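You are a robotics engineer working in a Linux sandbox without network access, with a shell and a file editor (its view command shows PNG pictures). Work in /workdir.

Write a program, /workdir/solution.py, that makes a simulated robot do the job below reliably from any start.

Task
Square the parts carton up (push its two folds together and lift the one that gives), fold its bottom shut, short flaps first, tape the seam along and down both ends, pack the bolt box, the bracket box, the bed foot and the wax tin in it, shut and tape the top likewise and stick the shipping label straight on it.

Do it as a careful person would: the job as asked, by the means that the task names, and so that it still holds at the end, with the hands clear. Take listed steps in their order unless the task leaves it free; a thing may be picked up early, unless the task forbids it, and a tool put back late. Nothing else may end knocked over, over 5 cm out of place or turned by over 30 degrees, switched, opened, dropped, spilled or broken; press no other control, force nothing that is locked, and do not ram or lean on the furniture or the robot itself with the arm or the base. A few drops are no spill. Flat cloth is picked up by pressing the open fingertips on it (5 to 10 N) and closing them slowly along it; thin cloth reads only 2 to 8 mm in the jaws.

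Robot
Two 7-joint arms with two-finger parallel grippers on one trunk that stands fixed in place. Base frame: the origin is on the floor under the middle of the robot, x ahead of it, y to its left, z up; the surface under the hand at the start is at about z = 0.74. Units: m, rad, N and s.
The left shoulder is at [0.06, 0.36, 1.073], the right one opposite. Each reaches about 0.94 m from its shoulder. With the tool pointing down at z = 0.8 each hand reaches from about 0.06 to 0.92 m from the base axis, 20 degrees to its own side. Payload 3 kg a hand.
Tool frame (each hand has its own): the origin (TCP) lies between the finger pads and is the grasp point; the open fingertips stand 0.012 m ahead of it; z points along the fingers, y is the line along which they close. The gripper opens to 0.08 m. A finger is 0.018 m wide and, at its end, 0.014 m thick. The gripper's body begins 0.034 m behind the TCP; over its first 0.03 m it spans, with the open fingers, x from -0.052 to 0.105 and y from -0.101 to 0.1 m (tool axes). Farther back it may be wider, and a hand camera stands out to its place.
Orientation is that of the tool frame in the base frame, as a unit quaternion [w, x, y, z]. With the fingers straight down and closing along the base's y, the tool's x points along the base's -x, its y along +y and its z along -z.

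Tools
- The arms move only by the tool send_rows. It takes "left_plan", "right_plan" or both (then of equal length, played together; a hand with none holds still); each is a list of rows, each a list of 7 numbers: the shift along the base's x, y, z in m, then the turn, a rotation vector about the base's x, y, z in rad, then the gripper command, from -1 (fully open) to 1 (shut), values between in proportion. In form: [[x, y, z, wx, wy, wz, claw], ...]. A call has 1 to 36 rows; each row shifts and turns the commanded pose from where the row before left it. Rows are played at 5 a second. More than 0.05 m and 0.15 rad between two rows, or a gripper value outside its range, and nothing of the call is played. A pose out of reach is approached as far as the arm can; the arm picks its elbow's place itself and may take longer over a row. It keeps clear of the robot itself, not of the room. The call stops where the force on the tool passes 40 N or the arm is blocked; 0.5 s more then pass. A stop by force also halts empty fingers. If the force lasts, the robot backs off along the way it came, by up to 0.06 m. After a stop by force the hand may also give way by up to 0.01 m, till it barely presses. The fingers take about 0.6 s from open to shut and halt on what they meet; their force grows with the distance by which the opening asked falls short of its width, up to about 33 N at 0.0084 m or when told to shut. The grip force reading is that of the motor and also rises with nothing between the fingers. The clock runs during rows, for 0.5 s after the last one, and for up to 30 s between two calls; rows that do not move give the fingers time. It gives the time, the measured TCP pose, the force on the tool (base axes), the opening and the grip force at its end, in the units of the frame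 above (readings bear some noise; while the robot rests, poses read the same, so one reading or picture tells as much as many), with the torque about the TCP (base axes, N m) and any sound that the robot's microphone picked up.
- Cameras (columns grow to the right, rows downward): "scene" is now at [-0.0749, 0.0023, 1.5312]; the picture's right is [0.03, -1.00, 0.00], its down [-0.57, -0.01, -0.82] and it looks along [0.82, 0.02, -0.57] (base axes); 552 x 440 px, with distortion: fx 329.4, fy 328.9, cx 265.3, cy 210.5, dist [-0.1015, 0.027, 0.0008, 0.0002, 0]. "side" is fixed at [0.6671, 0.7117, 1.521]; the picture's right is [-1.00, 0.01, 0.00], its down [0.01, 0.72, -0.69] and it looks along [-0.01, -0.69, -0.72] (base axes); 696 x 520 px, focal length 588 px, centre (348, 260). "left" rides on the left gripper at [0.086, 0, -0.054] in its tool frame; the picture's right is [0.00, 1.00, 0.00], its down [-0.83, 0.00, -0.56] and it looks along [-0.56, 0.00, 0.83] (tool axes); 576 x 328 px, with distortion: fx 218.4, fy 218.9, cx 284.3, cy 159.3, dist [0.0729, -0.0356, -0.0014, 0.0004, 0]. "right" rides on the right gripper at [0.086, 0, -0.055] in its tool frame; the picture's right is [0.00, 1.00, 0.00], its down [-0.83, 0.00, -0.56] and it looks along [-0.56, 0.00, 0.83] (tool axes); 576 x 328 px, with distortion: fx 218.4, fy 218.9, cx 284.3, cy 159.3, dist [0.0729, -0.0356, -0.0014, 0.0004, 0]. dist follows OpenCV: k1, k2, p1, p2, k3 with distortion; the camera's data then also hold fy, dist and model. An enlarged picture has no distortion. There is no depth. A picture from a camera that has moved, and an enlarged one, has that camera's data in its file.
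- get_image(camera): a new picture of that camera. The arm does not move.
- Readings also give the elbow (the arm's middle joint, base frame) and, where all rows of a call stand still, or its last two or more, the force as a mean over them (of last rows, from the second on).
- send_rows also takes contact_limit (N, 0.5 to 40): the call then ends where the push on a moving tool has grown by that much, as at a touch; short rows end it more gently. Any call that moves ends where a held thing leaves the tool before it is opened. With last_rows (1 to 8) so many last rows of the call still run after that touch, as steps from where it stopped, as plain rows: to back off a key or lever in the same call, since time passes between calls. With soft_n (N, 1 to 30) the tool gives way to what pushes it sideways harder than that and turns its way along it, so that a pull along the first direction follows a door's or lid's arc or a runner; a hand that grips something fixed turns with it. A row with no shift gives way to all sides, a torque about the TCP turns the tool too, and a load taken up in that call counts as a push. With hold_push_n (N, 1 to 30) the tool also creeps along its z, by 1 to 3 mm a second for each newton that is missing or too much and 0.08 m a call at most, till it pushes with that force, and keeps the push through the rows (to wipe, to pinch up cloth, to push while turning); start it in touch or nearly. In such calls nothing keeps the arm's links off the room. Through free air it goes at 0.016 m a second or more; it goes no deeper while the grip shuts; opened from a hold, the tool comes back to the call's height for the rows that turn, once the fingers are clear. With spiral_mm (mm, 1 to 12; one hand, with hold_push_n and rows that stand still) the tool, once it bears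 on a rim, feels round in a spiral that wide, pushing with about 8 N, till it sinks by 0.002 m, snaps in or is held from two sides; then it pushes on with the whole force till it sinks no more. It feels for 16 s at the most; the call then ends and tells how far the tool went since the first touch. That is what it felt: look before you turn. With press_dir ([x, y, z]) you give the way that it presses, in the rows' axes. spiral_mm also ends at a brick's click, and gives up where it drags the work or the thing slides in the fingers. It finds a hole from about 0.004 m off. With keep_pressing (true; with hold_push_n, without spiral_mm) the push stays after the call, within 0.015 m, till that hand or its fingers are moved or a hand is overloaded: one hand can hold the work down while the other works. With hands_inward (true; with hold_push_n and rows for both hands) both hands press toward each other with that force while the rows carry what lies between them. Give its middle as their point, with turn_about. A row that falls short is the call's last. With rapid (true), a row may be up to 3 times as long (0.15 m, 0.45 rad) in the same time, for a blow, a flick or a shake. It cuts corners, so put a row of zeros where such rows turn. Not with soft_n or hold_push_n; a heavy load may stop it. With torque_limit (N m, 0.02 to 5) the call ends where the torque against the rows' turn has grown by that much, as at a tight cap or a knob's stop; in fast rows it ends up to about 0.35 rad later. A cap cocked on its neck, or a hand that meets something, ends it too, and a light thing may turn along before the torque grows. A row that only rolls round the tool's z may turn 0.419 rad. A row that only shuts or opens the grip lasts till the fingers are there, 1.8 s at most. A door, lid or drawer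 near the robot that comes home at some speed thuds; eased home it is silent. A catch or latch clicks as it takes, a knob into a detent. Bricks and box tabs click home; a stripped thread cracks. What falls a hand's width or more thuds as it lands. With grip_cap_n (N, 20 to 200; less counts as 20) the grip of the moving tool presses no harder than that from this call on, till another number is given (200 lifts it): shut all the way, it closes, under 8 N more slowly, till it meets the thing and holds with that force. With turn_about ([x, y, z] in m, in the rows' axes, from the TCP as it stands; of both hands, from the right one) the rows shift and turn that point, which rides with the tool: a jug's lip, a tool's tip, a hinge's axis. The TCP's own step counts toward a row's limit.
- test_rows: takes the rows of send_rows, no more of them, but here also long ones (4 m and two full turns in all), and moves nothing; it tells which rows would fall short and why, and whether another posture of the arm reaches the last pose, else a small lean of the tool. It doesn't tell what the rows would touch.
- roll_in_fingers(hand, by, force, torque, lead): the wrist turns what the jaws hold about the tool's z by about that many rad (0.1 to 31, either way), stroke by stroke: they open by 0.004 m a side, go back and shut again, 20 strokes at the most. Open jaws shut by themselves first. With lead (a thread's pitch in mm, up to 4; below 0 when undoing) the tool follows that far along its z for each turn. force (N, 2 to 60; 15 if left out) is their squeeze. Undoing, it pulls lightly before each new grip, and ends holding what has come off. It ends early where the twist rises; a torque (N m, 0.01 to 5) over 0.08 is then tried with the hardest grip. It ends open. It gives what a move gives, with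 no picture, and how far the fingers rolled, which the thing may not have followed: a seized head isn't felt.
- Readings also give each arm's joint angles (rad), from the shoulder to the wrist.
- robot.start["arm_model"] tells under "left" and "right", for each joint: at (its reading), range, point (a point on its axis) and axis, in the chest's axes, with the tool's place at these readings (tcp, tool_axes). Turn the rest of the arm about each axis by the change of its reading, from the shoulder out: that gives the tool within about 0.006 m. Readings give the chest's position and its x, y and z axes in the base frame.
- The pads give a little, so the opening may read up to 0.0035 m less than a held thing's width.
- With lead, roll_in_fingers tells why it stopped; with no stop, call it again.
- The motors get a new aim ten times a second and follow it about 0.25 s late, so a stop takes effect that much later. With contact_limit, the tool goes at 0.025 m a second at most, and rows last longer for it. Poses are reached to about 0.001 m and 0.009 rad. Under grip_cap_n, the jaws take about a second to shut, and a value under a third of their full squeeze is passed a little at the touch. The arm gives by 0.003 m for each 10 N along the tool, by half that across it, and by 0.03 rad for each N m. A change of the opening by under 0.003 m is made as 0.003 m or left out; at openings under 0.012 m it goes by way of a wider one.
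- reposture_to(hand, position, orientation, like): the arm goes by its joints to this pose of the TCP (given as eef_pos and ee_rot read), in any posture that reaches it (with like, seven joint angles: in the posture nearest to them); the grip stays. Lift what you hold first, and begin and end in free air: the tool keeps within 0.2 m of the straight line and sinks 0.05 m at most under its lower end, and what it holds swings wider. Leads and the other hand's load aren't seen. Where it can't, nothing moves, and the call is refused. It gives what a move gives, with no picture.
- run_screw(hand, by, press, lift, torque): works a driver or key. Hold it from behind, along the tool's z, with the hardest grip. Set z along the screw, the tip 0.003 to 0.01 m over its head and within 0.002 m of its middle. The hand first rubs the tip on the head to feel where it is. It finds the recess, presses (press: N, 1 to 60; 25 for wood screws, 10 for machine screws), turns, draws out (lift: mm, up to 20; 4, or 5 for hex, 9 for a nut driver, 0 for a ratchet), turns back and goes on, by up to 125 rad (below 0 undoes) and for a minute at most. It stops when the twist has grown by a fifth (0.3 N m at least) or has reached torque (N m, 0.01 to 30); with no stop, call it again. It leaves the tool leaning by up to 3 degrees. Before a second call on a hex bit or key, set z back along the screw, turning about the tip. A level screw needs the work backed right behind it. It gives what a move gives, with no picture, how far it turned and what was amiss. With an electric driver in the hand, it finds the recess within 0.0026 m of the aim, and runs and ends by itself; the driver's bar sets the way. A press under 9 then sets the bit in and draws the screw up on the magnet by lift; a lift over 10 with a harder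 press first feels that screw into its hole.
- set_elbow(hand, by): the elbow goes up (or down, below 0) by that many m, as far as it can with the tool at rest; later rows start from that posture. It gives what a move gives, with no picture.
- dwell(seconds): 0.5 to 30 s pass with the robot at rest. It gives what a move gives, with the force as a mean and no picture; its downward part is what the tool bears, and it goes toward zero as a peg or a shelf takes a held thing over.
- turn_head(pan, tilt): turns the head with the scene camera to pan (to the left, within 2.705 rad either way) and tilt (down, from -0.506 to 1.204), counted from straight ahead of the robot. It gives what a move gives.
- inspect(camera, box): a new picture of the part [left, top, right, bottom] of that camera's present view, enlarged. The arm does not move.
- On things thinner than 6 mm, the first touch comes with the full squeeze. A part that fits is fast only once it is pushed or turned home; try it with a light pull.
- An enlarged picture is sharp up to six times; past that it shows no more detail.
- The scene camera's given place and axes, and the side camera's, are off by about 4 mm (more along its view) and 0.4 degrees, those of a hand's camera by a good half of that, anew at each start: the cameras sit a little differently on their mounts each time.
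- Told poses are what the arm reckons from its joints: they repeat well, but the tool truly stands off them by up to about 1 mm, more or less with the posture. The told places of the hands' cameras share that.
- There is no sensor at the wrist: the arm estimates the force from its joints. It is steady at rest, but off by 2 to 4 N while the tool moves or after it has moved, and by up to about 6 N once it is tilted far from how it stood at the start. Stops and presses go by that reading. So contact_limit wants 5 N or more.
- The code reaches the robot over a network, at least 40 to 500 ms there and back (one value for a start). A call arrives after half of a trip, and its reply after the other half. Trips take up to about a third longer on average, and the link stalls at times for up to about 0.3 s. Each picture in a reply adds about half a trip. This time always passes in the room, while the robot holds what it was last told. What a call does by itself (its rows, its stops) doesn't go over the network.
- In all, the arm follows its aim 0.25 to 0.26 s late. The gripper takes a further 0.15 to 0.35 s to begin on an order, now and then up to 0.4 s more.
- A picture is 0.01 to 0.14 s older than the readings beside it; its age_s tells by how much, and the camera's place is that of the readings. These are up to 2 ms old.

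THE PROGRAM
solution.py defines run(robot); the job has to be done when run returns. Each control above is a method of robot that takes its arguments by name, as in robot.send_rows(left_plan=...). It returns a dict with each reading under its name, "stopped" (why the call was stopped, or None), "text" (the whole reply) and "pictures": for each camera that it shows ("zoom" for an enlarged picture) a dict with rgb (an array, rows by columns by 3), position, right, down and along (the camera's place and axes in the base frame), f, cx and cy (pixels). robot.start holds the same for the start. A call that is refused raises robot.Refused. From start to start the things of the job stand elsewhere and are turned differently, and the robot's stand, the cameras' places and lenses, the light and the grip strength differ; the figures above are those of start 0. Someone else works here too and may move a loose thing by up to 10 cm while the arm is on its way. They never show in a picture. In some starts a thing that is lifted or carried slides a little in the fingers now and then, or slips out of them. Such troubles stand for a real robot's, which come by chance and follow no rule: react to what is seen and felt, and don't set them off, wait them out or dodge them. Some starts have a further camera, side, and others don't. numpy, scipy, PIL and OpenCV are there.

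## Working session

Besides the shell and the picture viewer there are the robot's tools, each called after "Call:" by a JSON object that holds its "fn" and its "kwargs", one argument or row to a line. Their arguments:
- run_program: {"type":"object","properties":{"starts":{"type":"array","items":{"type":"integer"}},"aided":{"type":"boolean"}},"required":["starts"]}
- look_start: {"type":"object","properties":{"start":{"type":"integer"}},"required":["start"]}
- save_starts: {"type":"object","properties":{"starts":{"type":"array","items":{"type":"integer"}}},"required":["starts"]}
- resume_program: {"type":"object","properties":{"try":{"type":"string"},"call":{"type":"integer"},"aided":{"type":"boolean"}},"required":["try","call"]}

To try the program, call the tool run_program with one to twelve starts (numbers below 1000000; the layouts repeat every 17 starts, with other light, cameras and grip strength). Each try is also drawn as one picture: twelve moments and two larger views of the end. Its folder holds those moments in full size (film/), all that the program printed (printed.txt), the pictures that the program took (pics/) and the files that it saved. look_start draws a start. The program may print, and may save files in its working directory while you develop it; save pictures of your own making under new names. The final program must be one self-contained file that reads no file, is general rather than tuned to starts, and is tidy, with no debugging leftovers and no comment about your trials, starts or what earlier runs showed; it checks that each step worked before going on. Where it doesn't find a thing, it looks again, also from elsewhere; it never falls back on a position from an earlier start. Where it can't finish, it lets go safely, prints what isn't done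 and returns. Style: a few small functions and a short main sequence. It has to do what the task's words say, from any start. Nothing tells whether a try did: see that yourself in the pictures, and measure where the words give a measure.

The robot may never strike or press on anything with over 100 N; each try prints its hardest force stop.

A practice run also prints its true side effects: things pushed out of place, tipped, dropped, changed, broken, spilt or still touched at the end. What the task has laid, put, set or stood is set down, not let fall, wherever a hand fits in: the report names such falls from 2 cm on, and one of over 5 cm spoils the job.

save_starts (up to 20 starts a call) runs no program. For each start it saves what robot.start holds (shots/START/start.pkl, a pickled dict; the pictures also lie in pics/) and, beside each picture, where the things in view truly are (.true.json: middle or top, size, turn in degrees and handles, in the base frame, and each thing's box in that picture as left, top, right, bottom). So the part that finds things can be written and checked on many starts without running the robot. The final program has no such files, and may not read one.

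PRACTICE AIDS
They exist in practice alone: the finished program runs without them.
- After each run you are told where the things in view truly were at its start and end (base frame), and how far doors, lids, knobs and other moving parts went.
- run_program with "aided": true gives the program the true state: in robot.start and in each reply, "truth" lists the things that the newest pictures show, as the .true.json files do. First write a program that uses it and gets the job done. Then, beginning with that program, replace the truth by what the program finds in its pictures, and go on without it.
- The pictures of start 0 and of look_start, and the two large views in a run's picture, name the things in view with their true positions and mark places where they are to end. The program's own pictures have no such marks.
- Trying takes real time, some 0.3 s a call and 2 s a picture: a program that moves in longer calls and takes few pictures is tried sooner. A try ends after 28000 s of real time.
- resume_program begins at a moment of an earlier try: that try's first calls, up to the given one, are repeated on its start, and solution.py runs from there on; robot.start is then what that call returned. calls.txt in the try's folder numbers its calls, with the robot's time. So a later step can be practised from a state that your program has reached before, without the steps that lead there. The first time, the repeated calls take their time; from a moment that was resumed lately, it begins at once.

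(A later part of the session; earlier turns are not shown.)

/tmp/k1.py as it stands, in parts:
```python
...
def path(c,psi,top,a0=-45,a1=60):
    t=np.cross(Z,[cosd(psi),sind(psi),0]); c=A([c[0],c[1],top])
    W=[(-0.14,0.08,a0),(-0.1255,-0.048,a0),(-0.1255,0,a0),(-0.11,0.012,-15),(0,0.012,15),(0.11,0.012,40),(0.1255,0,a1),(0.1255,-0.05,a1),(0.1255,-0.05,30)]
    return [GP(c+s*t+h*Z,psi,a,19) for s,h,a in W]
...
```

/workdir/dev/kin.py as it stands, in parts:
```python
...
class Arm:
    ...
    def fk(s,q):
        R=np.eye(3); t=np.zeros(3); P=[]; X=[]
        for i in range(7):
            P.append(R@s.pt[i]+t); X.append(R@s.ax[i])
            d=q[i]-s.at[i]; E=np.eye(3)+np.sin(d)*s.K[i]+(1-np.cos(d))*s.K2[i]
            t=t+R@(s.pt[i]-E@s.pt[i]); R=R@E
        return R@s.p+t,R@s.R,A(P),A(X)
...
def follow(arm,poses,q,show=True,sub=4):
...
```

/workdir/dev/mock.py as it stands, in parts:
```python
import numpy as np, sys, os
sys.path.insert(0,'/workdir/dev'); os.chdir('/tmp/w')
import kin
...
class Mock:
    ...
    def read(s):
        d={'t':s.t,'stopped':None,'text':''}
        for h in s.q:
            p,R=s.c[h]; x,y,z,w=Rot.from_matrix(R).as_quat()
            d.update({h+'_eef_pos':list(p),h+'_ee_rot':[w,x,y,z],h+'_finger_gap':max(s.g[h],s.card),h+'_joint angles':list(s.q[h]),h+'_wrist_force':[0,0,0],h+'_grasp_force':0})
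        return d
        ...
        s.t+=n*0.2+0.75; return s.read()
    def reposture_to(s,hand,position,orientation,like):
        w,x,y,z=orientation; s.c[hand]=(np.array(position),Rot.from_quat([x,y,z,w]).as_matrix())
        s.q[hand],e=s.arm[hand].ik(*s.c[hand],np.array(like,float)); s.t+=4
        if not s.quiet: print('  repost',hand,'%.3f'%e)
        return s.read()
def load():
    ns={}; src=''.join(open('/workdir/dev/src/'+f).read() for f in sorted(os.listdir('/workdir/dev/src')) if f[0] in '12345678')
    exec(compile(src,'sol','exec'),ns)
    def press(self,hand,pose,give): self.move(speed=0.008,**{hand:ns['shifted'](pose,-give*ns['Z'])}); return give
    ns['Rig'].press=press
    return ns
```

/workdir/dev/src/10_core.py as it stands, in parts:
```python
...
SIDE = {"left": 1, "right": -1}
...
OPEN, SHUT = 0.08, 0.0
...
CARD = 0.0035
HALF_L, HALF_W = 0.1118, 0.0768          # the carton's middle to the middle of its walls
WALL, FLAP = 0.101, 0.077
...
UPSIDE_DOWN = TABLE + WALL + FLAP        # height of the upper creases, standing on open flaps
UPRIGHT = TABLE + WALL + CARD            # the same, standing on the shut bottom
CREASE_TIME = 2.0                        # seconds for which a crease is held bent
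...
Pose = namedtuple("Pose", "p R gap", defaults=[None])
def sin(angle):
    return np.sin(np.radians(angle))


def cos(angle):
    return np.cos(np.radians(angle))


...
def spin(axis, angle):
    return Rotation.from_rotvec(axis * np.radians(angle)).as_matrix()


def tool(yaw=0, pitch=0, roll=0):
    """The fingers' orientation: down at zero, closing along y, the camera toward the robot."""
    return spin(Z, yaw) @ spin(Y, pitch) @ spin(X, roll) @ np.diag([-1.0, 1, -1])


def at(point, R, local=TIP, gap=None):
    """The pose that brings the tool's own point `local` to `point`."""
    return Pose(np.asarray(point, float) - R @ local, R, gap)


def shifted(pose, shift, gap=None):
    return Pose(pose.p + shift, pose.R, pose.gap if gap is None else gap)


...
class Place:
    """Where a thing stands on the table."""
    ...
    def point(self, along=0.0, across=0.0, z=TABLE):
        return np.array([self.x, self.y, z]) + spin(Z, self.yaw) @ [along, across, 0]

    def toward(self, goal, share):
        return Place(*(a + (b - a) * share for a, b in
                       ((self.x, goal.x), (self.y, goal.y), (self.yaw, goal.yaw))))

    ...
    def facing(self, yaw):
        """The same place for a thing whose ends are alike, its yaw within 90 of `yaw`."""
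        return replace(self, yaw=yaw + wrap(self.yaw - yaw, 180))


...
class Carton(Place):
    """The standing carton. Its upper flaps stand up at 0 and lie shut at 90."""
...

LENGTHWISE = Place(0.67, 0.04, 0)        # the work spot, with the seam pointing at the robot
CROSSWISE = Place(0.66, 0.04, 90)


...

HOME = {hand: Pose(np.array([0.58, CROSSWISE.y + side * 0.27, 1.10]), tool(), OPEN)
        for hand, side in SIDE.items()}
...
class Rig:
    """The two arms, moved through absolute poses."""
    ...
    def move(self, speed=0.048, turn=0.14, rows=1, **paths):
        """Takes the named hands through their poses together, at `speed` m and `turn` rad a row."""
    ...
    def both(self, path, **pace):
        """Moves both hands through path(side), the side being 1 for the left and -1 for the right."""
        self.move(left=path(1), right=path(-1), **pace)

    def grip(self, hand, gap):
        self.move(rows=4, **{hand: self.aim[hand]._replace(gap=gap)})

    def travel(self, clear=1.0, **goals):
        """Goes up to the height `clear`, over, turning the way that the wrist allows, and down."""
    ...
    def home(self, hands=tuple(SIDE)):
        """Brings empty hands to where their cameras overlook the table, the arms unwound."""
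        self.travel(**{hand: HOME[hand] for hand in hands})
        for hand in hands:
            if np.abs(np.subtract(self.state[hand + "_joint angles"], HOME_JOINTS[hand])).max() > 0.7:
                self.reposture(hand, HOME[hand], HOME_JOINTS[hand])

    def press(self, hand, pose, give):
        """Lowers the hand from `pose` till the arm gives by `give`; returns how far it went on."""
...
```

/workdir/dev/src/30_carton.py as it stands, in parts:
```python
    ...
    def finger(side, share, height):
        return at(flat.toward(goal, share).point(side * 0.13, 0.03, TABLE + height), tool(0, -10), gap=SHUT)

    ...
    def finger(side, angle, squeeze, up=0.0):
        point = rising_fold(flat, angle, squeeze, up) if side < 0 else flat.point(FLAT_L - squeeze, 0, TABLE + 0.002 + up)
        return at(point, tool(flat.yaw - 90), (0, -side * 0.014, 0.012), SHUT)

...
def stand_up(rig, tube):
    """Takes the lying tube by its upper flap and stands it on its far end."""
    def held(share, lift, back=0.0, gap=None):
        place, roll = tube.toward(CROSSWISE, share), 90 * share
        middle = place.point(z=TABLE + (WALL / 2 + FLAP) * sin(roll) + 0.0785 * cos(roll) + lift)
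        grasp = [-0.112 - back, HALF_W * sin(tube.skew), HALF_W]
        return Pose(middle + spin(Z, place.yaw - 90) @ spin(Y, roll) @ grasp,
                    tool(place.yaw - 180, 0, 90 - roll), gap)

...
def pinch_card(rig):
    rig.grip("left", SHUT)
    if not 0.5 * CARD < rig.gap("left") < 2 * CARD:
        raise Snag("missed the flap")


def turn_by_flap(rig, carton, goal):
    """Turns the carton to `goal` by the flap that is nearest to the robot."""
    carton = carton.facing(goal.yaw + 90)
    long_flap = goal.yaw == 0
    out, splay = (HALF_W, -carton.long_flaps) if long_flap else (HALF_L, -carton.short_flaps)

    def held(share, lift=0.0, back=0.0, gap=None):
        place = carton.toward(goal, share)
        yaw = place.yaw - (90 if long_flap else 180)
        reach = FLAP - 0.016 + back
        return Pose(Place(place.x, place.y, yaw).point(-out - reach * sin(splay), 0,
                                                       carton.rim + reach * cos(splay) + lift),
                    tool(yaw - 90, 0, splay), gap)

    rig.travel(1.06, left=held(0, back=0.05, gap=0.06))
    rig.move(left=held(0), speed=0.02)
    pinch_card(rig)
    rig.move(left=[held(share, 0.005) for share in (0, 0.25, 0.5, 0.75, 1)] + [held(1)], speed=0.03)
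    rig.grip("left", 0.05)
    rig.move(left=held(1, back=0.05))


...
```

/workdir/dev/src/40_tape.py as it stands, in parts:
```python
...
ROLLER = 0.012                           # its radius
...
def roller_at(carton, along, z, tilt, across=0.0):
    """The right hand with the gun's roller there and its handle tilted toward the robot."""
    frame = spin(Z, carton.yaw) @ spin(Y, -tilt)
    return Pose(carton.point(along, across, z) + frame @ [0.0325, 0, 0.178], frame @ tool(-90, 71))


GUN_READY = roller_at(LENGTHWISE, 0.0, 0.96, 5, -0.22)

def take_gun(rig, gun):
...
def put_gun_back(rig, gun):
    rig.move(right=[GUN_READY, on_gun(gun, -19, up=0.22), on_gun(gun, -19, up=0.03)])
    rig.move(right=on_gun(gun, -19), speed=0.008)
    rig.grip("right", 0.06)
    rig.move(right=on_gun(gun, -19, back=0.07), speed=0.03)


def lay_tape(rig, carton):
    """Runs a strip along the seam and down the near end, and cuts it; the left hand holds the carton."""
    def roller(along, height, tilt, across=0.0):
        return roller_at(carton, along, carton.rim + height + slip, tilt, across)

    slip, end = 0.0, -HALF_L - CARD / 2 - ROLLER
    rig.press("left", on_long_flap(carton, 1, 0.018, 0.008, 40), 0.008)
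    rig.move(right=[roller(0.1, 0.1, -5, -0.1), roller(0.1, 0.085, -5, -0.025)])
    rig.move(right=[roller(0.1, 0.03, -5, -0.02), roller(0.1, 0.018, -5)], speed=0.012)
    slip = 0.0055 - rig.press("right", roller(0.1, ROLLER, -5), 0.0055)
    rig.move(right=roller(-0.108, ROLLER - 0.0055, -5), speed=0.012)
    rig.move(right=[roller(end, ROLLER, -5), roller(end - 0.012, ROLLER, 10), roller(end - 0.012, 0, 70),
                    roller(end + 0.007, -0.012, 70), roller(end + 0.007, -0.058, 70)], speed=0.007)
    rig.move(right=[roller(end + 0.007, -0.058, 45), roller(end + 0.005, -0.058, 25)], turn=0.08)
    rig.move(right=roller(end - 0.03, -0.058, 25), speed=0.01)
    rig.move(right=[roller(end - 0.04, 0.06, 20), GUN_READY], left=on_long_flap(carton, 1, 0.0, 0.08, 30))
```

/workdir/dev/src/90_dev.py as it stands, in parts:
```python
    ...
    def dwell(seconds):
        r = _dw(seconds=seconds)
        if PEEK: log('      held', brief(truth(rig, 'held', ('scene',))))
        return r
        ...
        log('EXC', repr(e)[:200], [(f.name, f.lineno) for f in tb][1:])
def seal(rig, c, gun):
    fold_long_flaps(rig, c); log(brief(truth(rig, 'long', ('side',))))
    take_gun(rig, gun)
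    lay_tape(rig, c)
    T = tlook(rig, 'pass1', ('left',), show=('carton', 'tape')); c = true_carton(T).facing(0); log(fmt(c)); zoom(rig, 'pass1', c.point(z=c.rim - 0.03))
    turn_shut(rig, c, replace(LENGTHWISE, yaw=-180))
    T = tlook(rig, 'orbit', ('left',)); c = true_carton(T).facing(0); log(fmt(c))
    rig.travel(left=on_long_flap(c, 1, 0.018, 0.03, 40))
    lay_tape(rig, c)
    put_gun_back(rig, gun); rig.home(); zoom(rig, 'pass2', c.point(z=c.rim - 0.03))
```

```bash
cd /workdir/dev; python3 - <<'E'
import re
s=open('src/10_core.py').read()
s=s.replace('''LENGTHWISE = Place(0.67, 0.04, 0)        # the work spot, with the seam pointing at the robot
CROSSWISE = Place(0.66, 0.04, 90)
''','''SPOT = Place(0.675, 0.04, -45)           # where, and at which heading, the carton is worked on
''').replace('CROSSWISE.y','SPOT.y')
open('src/10_core.py','w').write(s)
s=open('src/30_carton.py').read()
s=s.replace("tube.toward(CROSSWISE, share)","tube.toward(SPOT.facing(90), share)")
s=s[:s.index('def turn_by_flap')]+'''def shift_by_flap(rig, carton):
    """Brings the open carton to the work spot by its left long flap."""
    def held(share, lift=0.0, back=0.0, gap=None):
        place, reach = carton.toward(SPOT, share), FLAP - 0.016 + back
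        return Pose(place.point(0, HALF_W - reach * sin(carton.long_flaps), carton.rim + reach * cos(carton.long_flaps) + lift),
                    tool(place.yaw, 0, np.clip(carton.long_flaps, -20, 20)), gap)

    rig.travel(1.06, left=held(0, back=0.05, gap=0.06))
    rig.move(left=held(0), speed=0.02)
    pinch_card(rig)
    rig.move(left=[held(share, 0.005) for share in (0, 0.25, 0.5, 0.75, 1)] + [held(1)], speed=0.03)
    rig.grip("left", 0.05)
    rig.move(left=held(1, back=0.05))


def turn_over(rig, carton):
    """Clamps the carton between both hands and turns it end over end onto its taped bottom."""
    def clamp(side, angle, z, off=-0.004):
        place = carton.toward(Place(0.665, SPOT.y, 0), min(angle / 90, 1))
        lean = (50 if angle < 90 else 25) * cos(angle)
        R = spin(Z, place.yaw) @ spin(Y, angle) @ tool(-90 * side, lean - 90)
        reach = HALF_W + CARD / 2 + 0.012 * cos(lean) + 0.009 * abs(sin(lean)) + off
        return Pose(place.point(0, side * reach, z + 0.012 * abs(sin(lean))), R, OPEN)

    grasp = UPSIDE_DOWN - 0.058
    rest = UPRIGHT + UPSIDE_DOWN - WALL - grasp
    rig.travel(**{hand: clamp(side, 0, grasp + 0.03, 0.02) for hand, side in SIDE.items()})
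    rig.both(lambda side: [clamp(side, 0, grasp, 0.012), clamp(side, 0, grasp)], speed=0.008)
    rig.both(lambda side: [clamp(side, angle, 0.925) for angle in range(0, 151, 15)]
             + [clamp(side, 165, 0.89), clamp(side, 180, rest + 0.025)], speed=0.025, turn=0.11)
    rig.both(lambda side: [clamp(side, 180, rest), clamp(side, 180, rest, 0.015)], speed=0.008)
    rig.both(lambda side: clamp(side, 180, rest + 0.07, 0.08))


# ---------------------------------------------------------------- the flaps

def on_short_flap(carton, side, inward, height):
    """The inner fingertip, `inward` of the short flap's crease and `height` over it."""
    lean = np.interp(inward, (-0.09, -0.03, 0.02), (16, 11, 0))
    return at(carton.point(-side * (HALF_L - inward), 0, carton.rim - CARD + height),
              tool(carton.yaw + 90 - 15 * side, -lean), (0, -side * 0.047, 0.012), OPEN)


def on_long_flap(carton, side, inward, height):
    """Both fingertips, `inward` of the long flap's crease and `height` over it."""
    lean = np.interp(inward, (-0.09, -0.02), (0, 22))
    return at(carton.point(0, side * (HALF_W - inward), carton.rim + height),
              tool(carton.yaw - 90 * side, -lean), gap=OPEN)


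def bend_flaps(rig, finger, carton, path, way_out):
    """Takes both hands, mirrored, through (inward, height) points and lets the creases set."""
    rig.travel(**{hand: finger(carton, side, *path[0]) for hand, side in SIDE.items()})
    rig.both(lambda side: [finger(carton, side, *point) for point in path[1:]], speed=0.016)
    rig.robot.dwell(seconds=CREASE_TIME)
    rig.both(lambda side: [finger(carton, side, *point) for point in way_out], speed=0.025)


def behind_flap(angle):
    """Points that take a fingertip down outside a flap at `angle`, and raise a spread flap."""
    outside, top = FLAP * sin(min(angle, 0)) - 0.03, FLAP * cos(min(angle, 0))
    return ([(outside, top + 0.03), (outside, top - 0.032)]
            + [(0.06 * sin(a) - 0.009, 0.06 * cos(a) - 0.004) for a in range(-45, 0, 15) if a > angle])


def fold_short_flaps(rig, carton):
    """Bends the short flaps well past level, so that they stay down."""
    bend_flaps(rig, on_short_flap, carton,
               behind_flap(carton.short_flaps)
               + [(-0.009, 0.06), (0.021, 0.053), (0.04, 0.029), (0.045, 0.002), (0.049, -0.017),
                  (0.037, -0.033), (0.027, -0.038), (0.02, -0.038)],
               [(0.037, -0.036), (0.042, 0.03)])


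def fold_long_flaps(rig, carton):
    """Bends the long flaps down to level; they spring back half way."""
    bend_flaps(rig, on_long_flap, carton,
               behind_flap(carton.long_flaps)
               + [(-0.008, 0.063), (0.014, 0.061), (0.028, 0.052), (0.038, 0.039), (0.042, 0.026),
                  (0.042, 0.014), (0.04, 0.002)],
               [(0.036, 0.03), (0.02, 0.08)])


def spread_long_flaps(rig, carton):
    bend_flaps(rig, on_long_flap, carton,
               [(0.03, 0.11), (0.03, 0.055)]
               + [(0.055 * sin(a) + 0.008 * cos(a), 0.055 * cos(a) + 0.004) for a in range(0, -101, -20)],
               [(-0.045, 0.05), (-0.045, 0.09)])


def spread_short_flaps(rig, carton):
    bend_flaps(rig, on_short_flap, carton,
               [(0.025, 0.11), (0.025, 0.055)]
               + [(0.055 * sin(a) + 0.008 * cos(a), 0.055 * cos(a)) for a in range(0, -61, -20)],
               [(-0.03, 0.05), (-0.02, 0.09)])
'''
open('src/30_carton.py','w').write(s)
s=open('src/40_tape.py').read()
s=s.replace("GUN_READY = roller_at(LENGTHWISE, 0.0, 0.96, 5, -0.22)","GUN_READY = roller_at(Place(0.7, -0.2, -20), 0, 0.96, 0)")
s=s[:s.index('def lay_tape')]+'''def lay_tape(rig, carton):
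    """Runs a strip up the far end, along the seam and down the near end, and cuts it.

    The left hand holds the flaps shut ahead of the roller, then steadies the carton from the side.
    """
    def roller(along, height, tilt):
        return roller_at(carton, along, carton.rim + height, tilt)

    def on_both_flaps(height):
        return at(carton.point(-0.075, 0, carton.rim + height), tool(carton.yaw, -12), gap=0.062)

    def on_edge(height, outward=0.0):
        return at(carton.point(0, HALF_W - 0.02 + outward, carton.rim + height), tool(carton.yaw - 90, -30), gap=OPEN)

    edge, down = HALF_L + CARD / 2, -0.058
    wall = edge + ROLLER - 0.007
    rig.travel(left=on_both_flaps(0.08))
    rig.move(left=on_both_flaps(0.004), speed=0.014)
    rig.press("left", on_both_flaps(0.002), 0.012)
    rig.move(right=[roller(wall + 0.05, 0.06, -35), roller(wall + 0.025, down, -50)])
    rig.move(right=[roller(wall, down, -50), roller(wall, -0.006, -50), roller(edge + 0.003, 0.003, -40),
                    roller(edge - 0.004, 0.007, -22), roller(edge - 0.015, 0.007, -5)], speed=0.007, turn=0.08)
    top = ROLLER - rig.press("right", roller(edge - 0.015, ROLLER, -5), 0.0055)
    rig.move(right=roller(0.04, top, -5), speed=0.01)
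    rig.move(left=[on_both_flaps(0.05), shifted(on_both_flaps(0.07), on_edge(0, 0.04).p - on_both_flaps(0).p - 0.06 * spin(Z, carton.yaw) @ X),
                   on_edge(0.05, 0.04), on_edge(0.02)])
    rig.press("left", on_edge(0.005), 0.012)
    rig.move(right=roller(0.004 - edge, top, -5), speed=0.012)
    rig.move(right=[roller(-edge - 0.012, ROLLER, -5), roller(-edge - 0.024, ROLLER, 10), roller(-edge - 0.024, 0, 70),
                    roller(-wall, -0.012, 70), roller(-wall, down, 70)], speed=0.007)
    rig.move(right=[roller(-wall, down, 45), roller(-wall - 0.002, down, 25)], turn=0.08)
    rig.move(right=roller(-wall - 0.035, down, 25), speed=0.01)
    rig.move(left=on_edge(0.07, 0.06), speed=0.02)
    rig.move(right=[roller(-wall - 0.045, 0.05, 20), roller_at(carton, -0.05, carton.rim + 0.05, 10, -0.13), GUN_READY])
'''
open('src/40_tape.py','w').write(s)
s=open('src/90_dev.py').read()
s=s[:s.index('def seal(')]
open('src/90_dev.py','w').write(s)
s=open('mock.py').read()
s=s.replace("    def reposture_to","    def dwell(s,seconds): s.t+=seconds; return s.read()\n    def reposture_to")
open('mock.py','w').write(s)
E
cat /tmp/w/m1.py; cat > /tmp/w/m2.py <<'E'
import sys; sys.path.insert(0,'/workdir/dev')
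import mock; globals().update(mock.load())
m=mock.Mock(); rig=Rig(m)
def st(n): print('%5.0f'%m.t,n)
st('stand'); stand_up(rig,Carton(0.615,0.1,90)); rig.home()
for rim in (UPSIDE_DOWN,UPRIGHT):
    c=Carton(SPOT.x,SPOT.y,SPOT.yaw,rim)
    if rim==UPRIGHT:
        st('shift'); shift_by_flap(rig,Carton(0.665,0.04,0)); rig.home()
        st('spread'); spread_long_flaps(rig,c); spread_short_flaps(rig,c); rig.home(); c.long_flaps=-55; c.short_flaps=-30
    st('short'); fold_short_flaps(rig,c); rig.home()
    st('long'); fold_long_flaps(rig,c); rig.home()
    gun=Place(0.764,-0.371 if rim==UPRIGHT else -0.171,10); m.card=0.022
    st('gun'); take_gun(rig,gun); st('tape'); lay_tape(rig,c); put_gun_back(rig,gun); rig.home(); m.card=0.0035
    if rim!=UPRIGHT: st('flip'); turn_over(rig,c); rig.home()
st('end')
E
python3 /tmp/w/m2.py; grep -n -B1 -A3 reposture ../runs/032_start14/calls.txt | cut -c1-150 | head -30
```

```text
import sys; sys.path.insert(0,'/workdir/dev')
import mock; globals().update(mock.load())
m=mock.Mock(); rig=Rig(m)
def do(f,*a,home=True):
    t=m.t; f(rig,*a)
    if home: rig.home()
    print(f.__name__,'%.0fs'%(m.t-t))
for f,y in((Place(0.72,-0.19,67),-0.055),(Place(0.68,0.175,90),0.095)):
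    g=Place(0.615,y,90); do(slide_flat,f,g); do(square_up,g); do(stand_up,Carton(0.615,y+0.075,90))
for rim in (UPSIDE_DOWN,UPRIGHT):
    sp=0 if rim>0.9 else -50; m.card=0.0035
    if sp:
        do(spread_long_flaps,Carton(0.67,0.04,0,rim)); do(turn_by_flap,Carton(0.67,0.04,0,rim),CROSSWISE); do(spread_short_flaps,Carton(0.66,0.04,90,rim))
    do(fold_short_flaps,Carton(0.66,0.04,90,rim,sp,sp/2)); do(turn_by_flap,Carton(0.66,0.04,90,rim,sp,90),LENGTHWISE)
    c=Carton(0.67,0.04,0,rim,sp,90); do(fold_long_flaps,c,home=False); m.card=0.022; G=Place(0.764,-0.371 if sp else -0.171,10)
    do(take_gun,G,home=False); do(lay_tape,c,home=False); do(turn_shut,c,Place(0.67,0.04,-180),home=False); rig.home(['left'])
    rig.travel(left=on_long_flap(c,1,0.018,0.03,40)); do(lay_tape,c,home=False); do(put_gun_back,G)
    if not sp: do(turn_over,c)
print(m.t)
    0 stand
  repost left 0.000
   18 short
   32 long
   49 gun
   61 tape
  lay_tape:460 right err 0.000 slack 0.03 j5 jump 0.18 [ 2.1  1.5 -1.4  1.6  2.8 -0.   0.7]
  lay_tape:460 right err 0.008 slack 0.03 j5 jump 0.03 [ 2.1  1.7 -1.4  1.5  2.8 -0.1  0.8]
  lay_tape:462 right err 0.002 slack 0.03 j5 jump 0.07 [ 2.   1.1 -1.4  1.9  2.7  0.4  1. ]
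  put_gun_back:426 right err 0.000 slack 0.03 j1 jump 0.15 [ 2.8 -0.9 -2.6  1.8 -1.   0.4  0.7]
  put_gun_back:427 right err 0.000 slack 0.03 j1 jump 0.02 [ 2.8 -0.9 -2.6  1.7 -1.1  0.4  0.8]
  put_gun_back:428 right err 0.000 slack 0.03 j1 jump 0.00 [ 2.8 -0.9 -2.6  1.7 -1.1  0.4  0.8]
  put_gun_back:429 right err 0.000 slack 0.06 j1 jump 0.06 [ 2.7 -0.8 -2.5  1.9 -1.   0.4  0.8]
  repost right 0.000
  131 flip
  turn_over:325 left err 0.011 slack 0.18 j4 jump 0.60 [ 0.   1.3  0.6  0.5 -0.   1.8 -2.1]
  turn_over:327 left err 0.019 slack 0.27 j2 jump 0.25 [-0.8  0.9  1.1  2.   1.1  0.5  0. ]
  repost left 0.000
  160 shift
  173 spread
  201 short
  216 long
  234 gun
  247 tape
  lay_tape:459 right err 0.000 slack 0.03 j5 jump 0.05 [0.2 0.4 0.5 1.8 2.8 0.3 0.2]
  lay_tape:460 right err 0.003 slack 0.03 j5 jump 0.20 [ 2.1  1.7 -1.4  1.6  2.8 -0.   0.9]
  lay_tape:460 right err 0.036 slack 0.03 j5 jump 0.04 [ 2.   1.7 -1.3  1.4  2.8 -0.2  0.8]
  lay_tape:462 right err 0.029 slack 0.03 j5 jump 0.07 [ 2.1  1.5 -1.4  1.9  2.8  0.5  1.3]
  lay_tape:463 right err 0.000 slack 0.04 j5 jump 0.02 [ 2.1  1.5 -1.4  1.8  2.8  0.4  1.4]
  put_gun_back:426 right err 0.000 slack 0.08 j2 jump 0.13 [ 1.1  1.6 -1.4  1.8  2.   1.3 -1. ]
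  put_gun_back:427 right err 0.000 slack 0.05 j2 jump 0.01 [ 1.   1.7 -1.4  1.8  2.   1.2 -1. ]
  put_gun_back:428 right err 0.000 slack 0.05 j2 jump 0.00 [ 1.   1.7 -1.4  1.8  2.   1.2 -1. ]
  put_gun_back:429 right err 0.000 slack 0.08 j2 jump 0.05 [ 1.1  1.6 -1.5  1.9  1.9  1.3 -1.1]
  repost right 0.000
  317 end
34-34 63.9 s get_image
35:35 68.0 s reposture_to
36-36 69.9 s send_rows
37-37 72.1 s send_rows
38-38 76.9 s send_rows
```

```bash
cd /workdir/dev; cat > /tmp/w/sw.py <<'E'
import sys; sys.path.insert(0,'/workdir/dev')
import mock,kin; globals().update(mock.load())
np.set_printoptions(precision=3,suppress=True,linewidth=200)
arm=kin.load(0)['right']; print(arm.lim.T); p,R,P,Xs=arm.fk(np.zeros(7)); print(P,Xs,p,R,sep='\n')
E
python3 /tmp/w/sw.py
```

```text
[[-2.862 -1.728 -2.862  0.105 -2.862 -0.576 -3.648]
 [ 2.862  1.728  2.862  3.037  2.862  3.124  2.077]]
[[ 0.06  -0.36   1.073]
 [ 0.06  -0.36   1.073]
 [ 0.06  -0.36   1.389]
 [ 0.143 -0.36   1.389]
 [ 0.06  -0.36   1.773]
 [ 0.06  -0.36   1.773]
 [-0.028 -0.36   1.88 ]]
[[ 0.  0.  1.]
 [-0.  1.  0.]
 [ 0.  0.  1.]
 [-0.  1.  0.]
 [ 0. -0.  1.]
 [-0.  1.  0.]
 [ 0. -0.  1.]]
[-0.028 -0.36   1.98 ]
[[ 1. -0.  0.]
 [ 0.  1. -0.]
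 [-0.  0.  1.]]
```

```bash
cd /workdir/dev; cat > swivel.py <<'E'
import numpy as np
from scipy.spatial.transform import Rotation as Rot
LIM=np.array([[-2.862,-1.728,-2.862,0.105,-2.862,-0.576,-3.648],[2.862,1.728,2.862,3.037,2.862,3.124,2.077]])
def Rz(a): c,s=np.cos(a),np.sin(a); return np.array([[c,-s,0],[s,c,0],[0,0,1]])
def Ry(a): c,s=np.cos(a),np.sin(a); return np.array([[c,0,s],[0,1,0],[-s,0,c]])
L1=np.hypot(.316,.0825); L2=np.hypot(.384,.0825)
def sols(p,R,side=-1,q7s=np.arange(-3.64,2.07,0.01)):
    """all postures, by joint 7: (q, swivel deg (0 up, + outward), elbow, slack)"""
    S=np.array([0.06,0.36*side,1.073]); out=[]
    for q7 in q7s:
        R6=R@Rz(-q7); W=p-0.207*R[:,2]+0.088*R6[:,0]
        d=W-S; n=np.linalg.norm(d)
        c=(n*n-L1*L1-L2*L2)/(2*L1*L2)
        if abs(c)>1: continue
        q4=np.arccos(c)+np.arctan2(.0825,.316)+np.arctan2(.0825,.384)
        w3=np.array([.0825,0,.316])+Ry(q4)@[-.0825,0,.384]; w4=Ry(-q4)@w3
        d6=R6.T@d
        r=np.hypot(d6[0],d6[2])
        if abs(w4[2])>r: continue
        # Ry(q6)@d6 has z = w4z
        ph=np.arctan2(-d6[0],d6[2])
        for sg in (1,-1):
            q6=ph+sg*np.arccos(w4[2]/r); q6=(q6+1.5)%(2*np.pi)-1.5
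            d5=Ry(q6)@d6; q5=np.arctan2(w4[1],w4[0])-np.arctan2(d5[1],d5[0]); q5=(q5+np.pi)%(2*np.pi)-np.pi
            R3=R6@Ry(-q6)@Rz(-q5)@Ry(-q4)
            E=R3@[.0825,0,.316]; u=d/n; up=np.array([0,0,1.])-u[2]*u; up/=np.linalg.norm(up); o=np.cross(up,u)*side
            sw=np.degrees(np.arctan2(E@o,E@up))
            q1,q2,q3=Rot.from_matrix(R3).as_euler('ZYZ')
            if abs(q3)>np.pi/2+0.6 or abs(q1)>np.pi/2+1: q1,q2,q3=q1-np.pi*np.sign(q1),-q2,q3-np.pi*np.sign(q3)
            q=np.array([q1,q2,q3,q4,q5,q6,q7]); out.append((q,sw,E+S,np.minimum(q-LIM[0],LIM[1]-q).min()))
    return out
def strip(p,R,side=-1,lo=-60,hi=140,step=5):
    rows={1:[' ']*((hi-lo)//step),-1:[' ']*((hi-lo)//step)}
    for q,sw,E,sl in sols(p,R,side):
        k=int((sw-lo)//step)
        if 0<=k<len(rows[1]) and sl>0.02:
            rows[1 if q[5]>0 else -1][k]=('0123456789'[min(9,int(abs(q[4])/0.3))] if q[4]>0 else 'abcdefghij'[min(9,int(abs(q[4])/0.3))])
    return ''.join(rows[1])+'|'+''.join(rows[-1])
E
cat > /tmp/w/sw.py <<'E'
import sys,warnings; warnings.simplefilter('ignore'); sys.path.insert(0,'/workdir/dev')
import mock,kin; globals().update(mock.load()); import swivel
for th in (-45,-35):
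  for rim in (UPSIDE_DOWN,UPRIGHT):
    c=Carton(0.675,0.04,th,rim); print(th,rim); print(' '*16+'-60   -30   0     30    60    90    120')
    for a,h,t in ((0.12,-0.058,-50),(0.12,0,-50),(0.1,0.01,-5),(0.04,0.01,-5),(-0.04,0.01,-5),(-0.11,0.01,-5),(-0.135,0.01,20),(-0.135,0,45),(-0.12,-0.01,70),(-0.12,-0.058,70),(-0.12,-0.058,25)):
        P=roller_at(c,a,rim+h,t); print('%5.2f %5.2f %3d '%(a,h,t)+swivel.strip(P.p,P.R))
E
python3 /tmp/w/sw.py
```

```text
-45 0.9179999999999999
                -60   -30   0     30    60    90    120
 0.12 -0.06 -50   87777666665 55 44333222    bb         |                                        
 0.12  0.00 -50     77766665 5 4 44333      bbcc        |                                        
 0.10  0.01  -5 7777777666666665555     fffffggg        |              fffghi40186655 5          
 0.04  0.01  -5 7777777777666666666   gggggggggg        |             ddddc6771122333            
-0.04  0.01  -5 877777777777777888 jjiihhhhhhhhhh       |            cccbbaa  1122               
-0.11  0.01  -5 888777777888889   jjiiiiihhhhhhii       |             baaa0                      
-0.14  0.01  20 888889   jjjiiiiiiiiiiiiiiiiiiiii       |                                        
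-0.14  0.00  45  jjiiiihhhhhhhhhhiiiiiiiiiijjjj         |a0011                                   
-0.12 -0.01  70 hhhhhhhhhhhhhhhiiiiiiijjj               |                                        
-0.12 -0.06  70 hhhhhhhhhhhhhiiiiiiiijjj                |                                        
-0.12 -0.06  25 99       jjjjiiiiiiiiiiiiiijjjjj        |                                        
-45 0.8444999999999999
                -60   -30   0     30    60    90    120
 0.12 -0.06 -50 88887777766665   4443332211             |                                        
 0.12  0.00 -50  887777766665 5 544433222    bb         |                                        
 0.10  0.01  -5 888777777777666666666   gggggggg        |              eeeddd66601233334         
 0.04  0.01  -5 888887777777777777778  iihhhhhhh        |               ccccb88j011222           
-0.04  0.01  -5 8888888888888888899   jjiiiiiiii        |                                        
-0.11  0.01  -5 888888888888999      jjjiiiiiiii        |                                        
-0.14  0.01  20 999       jjjjiiiiiiiiiiiiiijjjj        |                                        
-0.14  0.00  45 jjiiiiiiiiiiiiiiiiiiiiijjjj             |                                        
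-0.12 -0.01  70 hhhhhhhhhhhhhiiiiiiijjj                 |                                        
-0.12 -0.06  70 gghhhhhhhhhhiiiiiiijjj                  |                                        
-0.12 -0.06  25          jjjjjjjjjjjjjjjjjj             |                                        
-35 0.9179999999999999
                -60   -30   0     30    60    90    120
 0.12 -0.06 -50                                         |                                        
 0.12  0.00 -50                               bb        |                                        
 0.10  0.01  -5 7777766666555  44433210 cdddeee         |                                        
 0.04  0.01  -5 777777666666655 5 4433  eeef fff        |               gghhij20d987766          
-0.04  0.01  -5 77777777666666666666   gggggggggg       |              eeeed6660233444           
-0.11  0.01  -5 8777777777777777777  iihhhhhhhhh        |              cccb88j11122              
-0.14  0.01  20 88888888899     jjiiiiiiiiiiiiiii       |                                        
-0.14  0.00  45         jjjjjiiiiiiiiiiiiijjjjjj        |                                        
-0.12 -0.01  70 jiiiiiiiiiiiiiiiijjjjj                  |                                        
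-0.12 -0.06  70 iiiiiiiiiiiiiiijjjjj                    |                                        
-0.12 -0.06  25 9999999           jjjjjjjjjjjjjj        |                                        
-35 0.8444999999999999
                -60   -30   0     30    60    90    120
 0.12 -0.06 -50         6 5   4 4                       |                                        
 0.12  0.00 -50                                         |                                        
 0.10  0.01  -5 877777766666655   443322 cdeeeee        |                       1a               
 0.04  0.01  -5 88777777766666666555 5   f ffff         |                 fgghi400876655         
-0.04  0.01  -5 8887777777777777777777  hhhhhhhh        |                ddccc780012223          
-0.11  0.01  -5 888888777777777788889  jiiiihhhh        |                 bbb   001              
-0.14  0.01  20 888999999          jjjjjjjiiiiij        |                                        
-0.14  0.00  45         jjjjjjjjjjjjjjjjj               |                                        
-0.12 -0.01  70 iiiiiiiiiiiiiijjjjj                     |                                        
-0.12 -0.06  70 iiiiiiiiiiiiijjjjj                      |                                        
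-0.12 -0.06  25                                         |                                        
```

```bash
cd /workdir/dev; cat > /tmp/w/sw2.py <<'E'
import sys,warnings; warnings.simplefilter('ignore'); sys.path.insert(0,'/workdir/dev')
import mock,kin; globals().update(mock.load()); import swivel
np.set_printoptions(precision=2,suppress=True,linewidth=200)
arm=kin.load(0)['right']
def sw_of(q):
    P=arm.fk(q)[2]; E=P[3]-P[0]; u=P[5]-P[0]; u/=np.linalg.norm(u); up=Z-u[2]*u; up/=np.linalg.norm(up); return np.degrees(np.arctan2(E@-np.cross(up,u),E@up))
for th in (-45,-52):
  for rim in (UPSIDE_DOWN,UPRIGHT):
   for s0 in (85,):
    c=Carton(0.675,0.04,th,rim); print(th,rim,s0)
    path=[roller_at(c,a,rim+h,t) for a,h,t in ((0.16,0.06,-35),(0.12,-0.058,-50),(0.12,0,-50),(0.11,0.007,-22),(0.1,0.01,-5),(0.04,0.01,-5),(-0.11,0.01,-5),(-0.135,0.01,10),(-0.135,0,70),(-0.12,-0.058,70),(-0.12,-0.058,25))]
    S=[s for s in swivel.sols(path[1].p,path[1].R) if s[3]>0.02 and s[0][5]>0]; q=min(S,key=lambda s:abs(s[1]-s0))[0]
    for q,e in kin.follow(arm,[(P.p,P.R) for P in path[1:]],q,show=False): print('  ',q,'%.3f sw %.0f'%(e,sw_of(q)))
E
python3 /tmp/w/sw2.py
```

```text
-45 0.9179999999999999 85
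   [-0.66  1.65  1.44  1.4  -0.31  0.3  -3.62] 0.000 sw 88
   [-0.67  1.55  1.45  1.43 -0.29  0.3  -3.53] 0.000 sw 84
   [-0.67  1.21  1.3   1.68 -0.45  0.02 -3.51] 0.000 sw 64
   [-0.57  0.9   1.1   1.81 -0.49 -0.2  -3.46] 0.000 sw 45
   [-0.46  0.76  1.01  1.92 -0.4  -0.32 -3.39] 0.000 sw 36
   [-0.06  0.51  0.8   2.08 -0.04 -0.52 -3.4 ] 0.000 sw 20
   [ 0.99  0.36 -0.25  2.1  -0.   -0.55 -3.23] 0.003 sw -5
   [ 2.14  1.47 -1.38  2.03  0.26 -0.36 -3.13] 0.009 sw -80
   [ 2.11  1.61 -1.33  2.    0.34 -0.39 -3.07] 0.000 sw -86
   [ 1.61  0.65 -0.85  2.09  0.14 -0.55 -3.2 ] 0.028 sw -27
-45 0.8444999999999999 85
   [-0.55  1.49  1.19  1.3   0.52  0.35  2.05] 0.000 sw 70
   [-0.55  1.33  1.14  1.35  0.68  0.37  2.05] 0.000 sw 62
   [-0.6   1.18  1.28  1.66  0.62 -0.03  1.74] 0.000 sw 63
   [-0.57  1.15  1.35  1.8   0.54 -0.3   1.59] 0.000 sw 63
   [-0.54  1.19  1.4   1.9   0.53 -0.45  1.6 ] 0.000 sw 66
   [-0.3   0.93  1.23  2.02  0.41 -0.55  2.05] 0.027 sw 49
   [ 0.13  0.62  0.87  1.97  0.61 -0.55  2.05] 0.047 sw 26
   [ 1.92  1.34 -0.93  1.71  1.2  -0.55  2.05] 0.059 sw -56
   [ 1.89  1.51 -0.92  1.6   1.32 -0.55  2.05] 0.015 sw -61
   [ 0.82  0.64  0.18  1.86  0.75 -0.55  2.05] 0.074 sw 6
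-52 0.9179999999999999 85
   [-0.77  1.62  1.38  1.61 -0.37  0.07 -3.51] 0.000 sw 85
   [-0.78  1.5   1.39  1.64 -0.34  0.08 -3.43] 0.000 sw 80
   [-0.69  1.04  1.19  1.81 -0.4  -0.18 -3.38] 0.000 sw 53
   [-0.48  0.72  0.95  1.91 -0.33 -0.36 -3.39] 0.000 sw 32
   [-0.32  0.61  0.85  1.99 -0.19 -0.44 -3.38] 0.000 sw 26
   [ 0.47  0.41  0.21  2.05 -0.   -0.55 -3.14] 0.001 sw 5
   [ 1.02  0.42 -0.17  2.    0.44 -0.54 -3.56] 0.000 sw -4
   [ 2.08  1.61 -1.38  1.79  0.85 -0.1  -3.6 ] 0.000 sw -86
   [ 2.06  1.7  -1.34  1.8   0.72 -0.15 -3.38] 0.000 sw -89
   [ 1.68  0.85 -0.98  2.02  0.18 -0.55 -3.  ] 0.000 sw -39
-52 0.8444999999999999 85
   [-0.71  1.58  1.32  1.54  0.4   0.1   2.05] 0.000 sw 81
   [-0.72  1.43  1.32  1.58  0.54  0.1   2.05] 0.000 sw 75
   [-0.68  1.25  1.36  1.8   0.45 -0.25  1.88] 0.000 sw 68
   [-0.58  1.13  1.32  1.9   0.4  -0.48  1.8 ] 0.000 sw 61
   [-0.48  1.02  1.23  1.96  0.29 -0.55  2.05] 0.005 sw 53
   [-0.15  0.82  1.11  1.91  0.61 -0.55  2.05] 0.045 sw 41
   [ 0.55  0.58  0.46  1.81  0.89 -0.55  2.05] 0.050 sw 14
   [ 1.77  1.44 -0.91  1.26  1.84 -0.55  1.36] 0.047 sw -55
   [ 1.75  1.58 -0.93  1.2   1.86 -0.55  1.46] 0.000 sw -60
   [ 1.94  1.41 -1.32  1.69  2.83  0.22  1.22] 0.001 sw -74
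```

```bash
cd /workdir/dev; cat > /tmp/w/sw3.py <<'E'
import sys,warnings; warnings.simplefilter('ignore'); sys.path.insert(0,'/workdir/dev')
import mock,kin; globals().update(mock.load()); import swivel
def ra(c,a,z,t,B):
    f=spin(Z,c.yaw)@spin(Y,-t); return Pose(c.point(a,0,z)+f@[0.0325,0,0.178],f@tool(-90,90-B)@spin(Z,180))
def strip(p,R,lo=-20,hi=120,step=5):
    a=[' ']*((hi-lo)//step); b=list(a); c=list(a)
    for q,sw,E,sl in swivel.sols(p,R,-1,np.arange(-3.64,2.07,0.005)):
        k=int((sw-lo)//step)
        if 0<=k<len(a) and sl>0.02 and q[5]>0:
            a[k]=('0123456789' if q[4]>0 else 'abcdefghij')[min(9,int(abs(q[4])/0.3))]; b[k]=str(min(9,int(q[5]*10))); c[k]=str(min(9,int(sl*10)))
    return ''.join(a)+'|'+''.join(b)+'|'+''.join(c)
for th in (-45,-52):
  for rim in (UPSIDE_DOWN,UPRIGHT):
    c=Carton(0.675,0.04,th,rim); print(th,rim); print(' '*16+'    0     30    60    90     '*3)
    for a,h,t in ((0.12,-0.058,-50),(0.12,0,-50),(0.11,0.01,-25),(0.1,0.01,-5),(0.04,0.01,-5),(-0.11,0.01,-5),(-0.135,0.01,20),(-0.135,0,45),(-0.12,-0.058,70),(-0.12,-0.058,25)):
        P=ra(c,a,rim+h,t,27); print('%5.2f %5.2f %3d '%(a,h,t)+strip(P.p,P.R))
E
python3 /tmp/w/sw3.py
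```

```text
-45 0.9179999999999999
                    0     30    60    90         0     30    60    90         0     30    60    90     
 0.12 -0.06 -50 655  4444333221100aabbb     |999  988776665554444455     |777  777766655443321100     
 0.12  0.00 -50 655 44443332221100aabbcc    |999 99887766555544445555    |888 88888777665443321100    
 0.11  0.01 -25 55  4443332210aabccdddeee   |88  655443322222223344555   |99  999999888765543321100   
 0.10  0.01  -5 55555444332 cddeeee ffffg   |65443221000 0011223 44566   |99999877665 5666544 22110   
 0.04  0.01  -5 66555 544   eef ffffggggg   |54432 100   001 223445567   |99998 765   567 654432210   
-0.11  0.01  -5 666666   hgggggggggghhhhh   |321100   0001223345566788   |887765   4456777665432210   
-0.14  0.01  20  hhhhggggghhhhhhhhhhhiiii   | 000112334455677889999999   | 001334556677666655433210   
-0.14  0.00  45 ggggggghhhhhhhhhiiiiiijjj   |2344556778899999999999999   |4556667776665554433221100   
-0.12 -0.06  70 ggghhhhhhhiiiiiijj          |778899999999999999          |666766655443322110          
-0.12 -0.06  25    hhhhhhhhhhhhiiiiiiiii    |   223344556677889999999    |   001234455544444333210    
-45 0.8444999999999999
                    0     30    60    90         0     30    60    90         0     30    60    90     
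 0.12 -0.06 -50 6655 44443332221100aaa      |9999 98877666555544444      |6666 66655554433221100      
 0.12  0.00 -50 6555 4444333221100aabbb     |9999 988776665554444455     |7777 777666655443221100     
 0.11  0.01 -25 6555 4444332210abccdddee    |8876 5544332211111223344    |9999 9999988766543321100    
 0.10  0.01  -5 66665555544   eeffffffgg    |65543322100   0012223445    |99999987665   6554332110    
 0.04  0.01  -5 6666666666   ggggggggggg    |5543322100   00012233445    |8888987766   56654432210    
-0.11  0.01  -5 77778889  iiihhhhhhhhhhh    |33221100  01112334455667    |55544320  01245555433210    
-0.14  0.01  20 j   ihhhhhhhhhhhiiiiiiii    |0   22334455667788999999    |0   00123445554444433210    
-0.14  0.00  45 hhhhhhhhhhhhiiiiiiiijj      |3445667788999999999999      |2334455655544433322110      
-0.12 -0.06  70 gghhhhhhhiiiiijjj           |78999999999999999           |55666655443322100           
-0.12 -0.06  25 j    iiiiiiiiiiiiiiiijjj    |2    4445566778889999999    |0    0012333333222221110    
-52 0.9179999999999999
                    0     30    60    90         0     30    60    90         0     30    60    90     
 0.12 -0.06 -50 666555 44443322110aabcc     |999988 7655443322222233     |899999 8887766544321100     
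 0.12  0.00 -50 6655   44433322100abbccc    |9999   66554433222223344    |9999   99887766544321100    
 0.11  0.01 -25 6555 444433210bcddeeeee     |7766 433221100001223344     |9999 999877665655433211     
 0.10  0.01  -5 665555 44   effffffgggggg   |443321 00   0011233445567   |999887 55   6676654432210   
 0.04  0.01  -5 6666665    ffgggggggggggh   |4322110    00112334455677   |9987766    56677655432210   
-0.11  0.01  -5 677    hhhggggghhhhhhhhhh   |110    001122344556678899   |766    012345566665432210   
-0.14  0.01  20 ffggggggggggghhhhhhhhiiii   |0011233445667789999999999   |3344455566777766655443210   
-0.14  0.00  45 fffggggggghhhhhhiiiiiijj    |445566788999999999999999    |677777888776665544322110    
-0.12 -0.06  70 gggggghhhhhhiiiiijj         |7889999999999999999         |8888887766544332110         
-0.12 -0.06  25 hgggghhhhhhhhhhhhiiiiiiij   |1123344556678899999999999   |0112234455565555443332110   
-52 0.8444999999999999
                    0     30    60    90         0     30    60    90         0     30    60    90     
 0.12 -0.06 -50 666655 544433322110abb      |999988 766554433222222      |777777 776665544322100      
 0.12  0.00 -50 666655 54443332210aabcc     |999988 7655443332222233     |888998 8877765544321100     
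 0.11  0.01 -25 6666555 544332  ddeeee      |7766554 321100  011222      |8999999 887665  432211      
 0.10  0.01  -5 666666666    ggggggggggh    |543322110    00112234455    |788888766    56654432210    
 0.04  0.01  -5 777777777  hhhhhhhhhhhhh    |433221100  0001123344556    |677776654  3466655432210    
-0.11  0.01  -5 8889  j  iiihhhhhhhhhiii    |2110  0  222334455667778    |4321  0  001234555433210    
-0.14  0.01  20  hhhhhhhhhhhhhhhhiiiiiii    | 11233445566778999999999    | 00112334455555544433210    
-0.14  0.00  45 ggggggghhhhhhhiiiiiijjj     |45566788999999999999999     |45555666766554443321100     
-0.12 -0.06  70 ggggghhhhhhiiiiijj          |889999999999999999          |777777766544332110          
-0.12 -0.06  25    hhhhhhhhhiiiiiiiiijjj    |   344556677889999999999    |   001223344443332221110    
```

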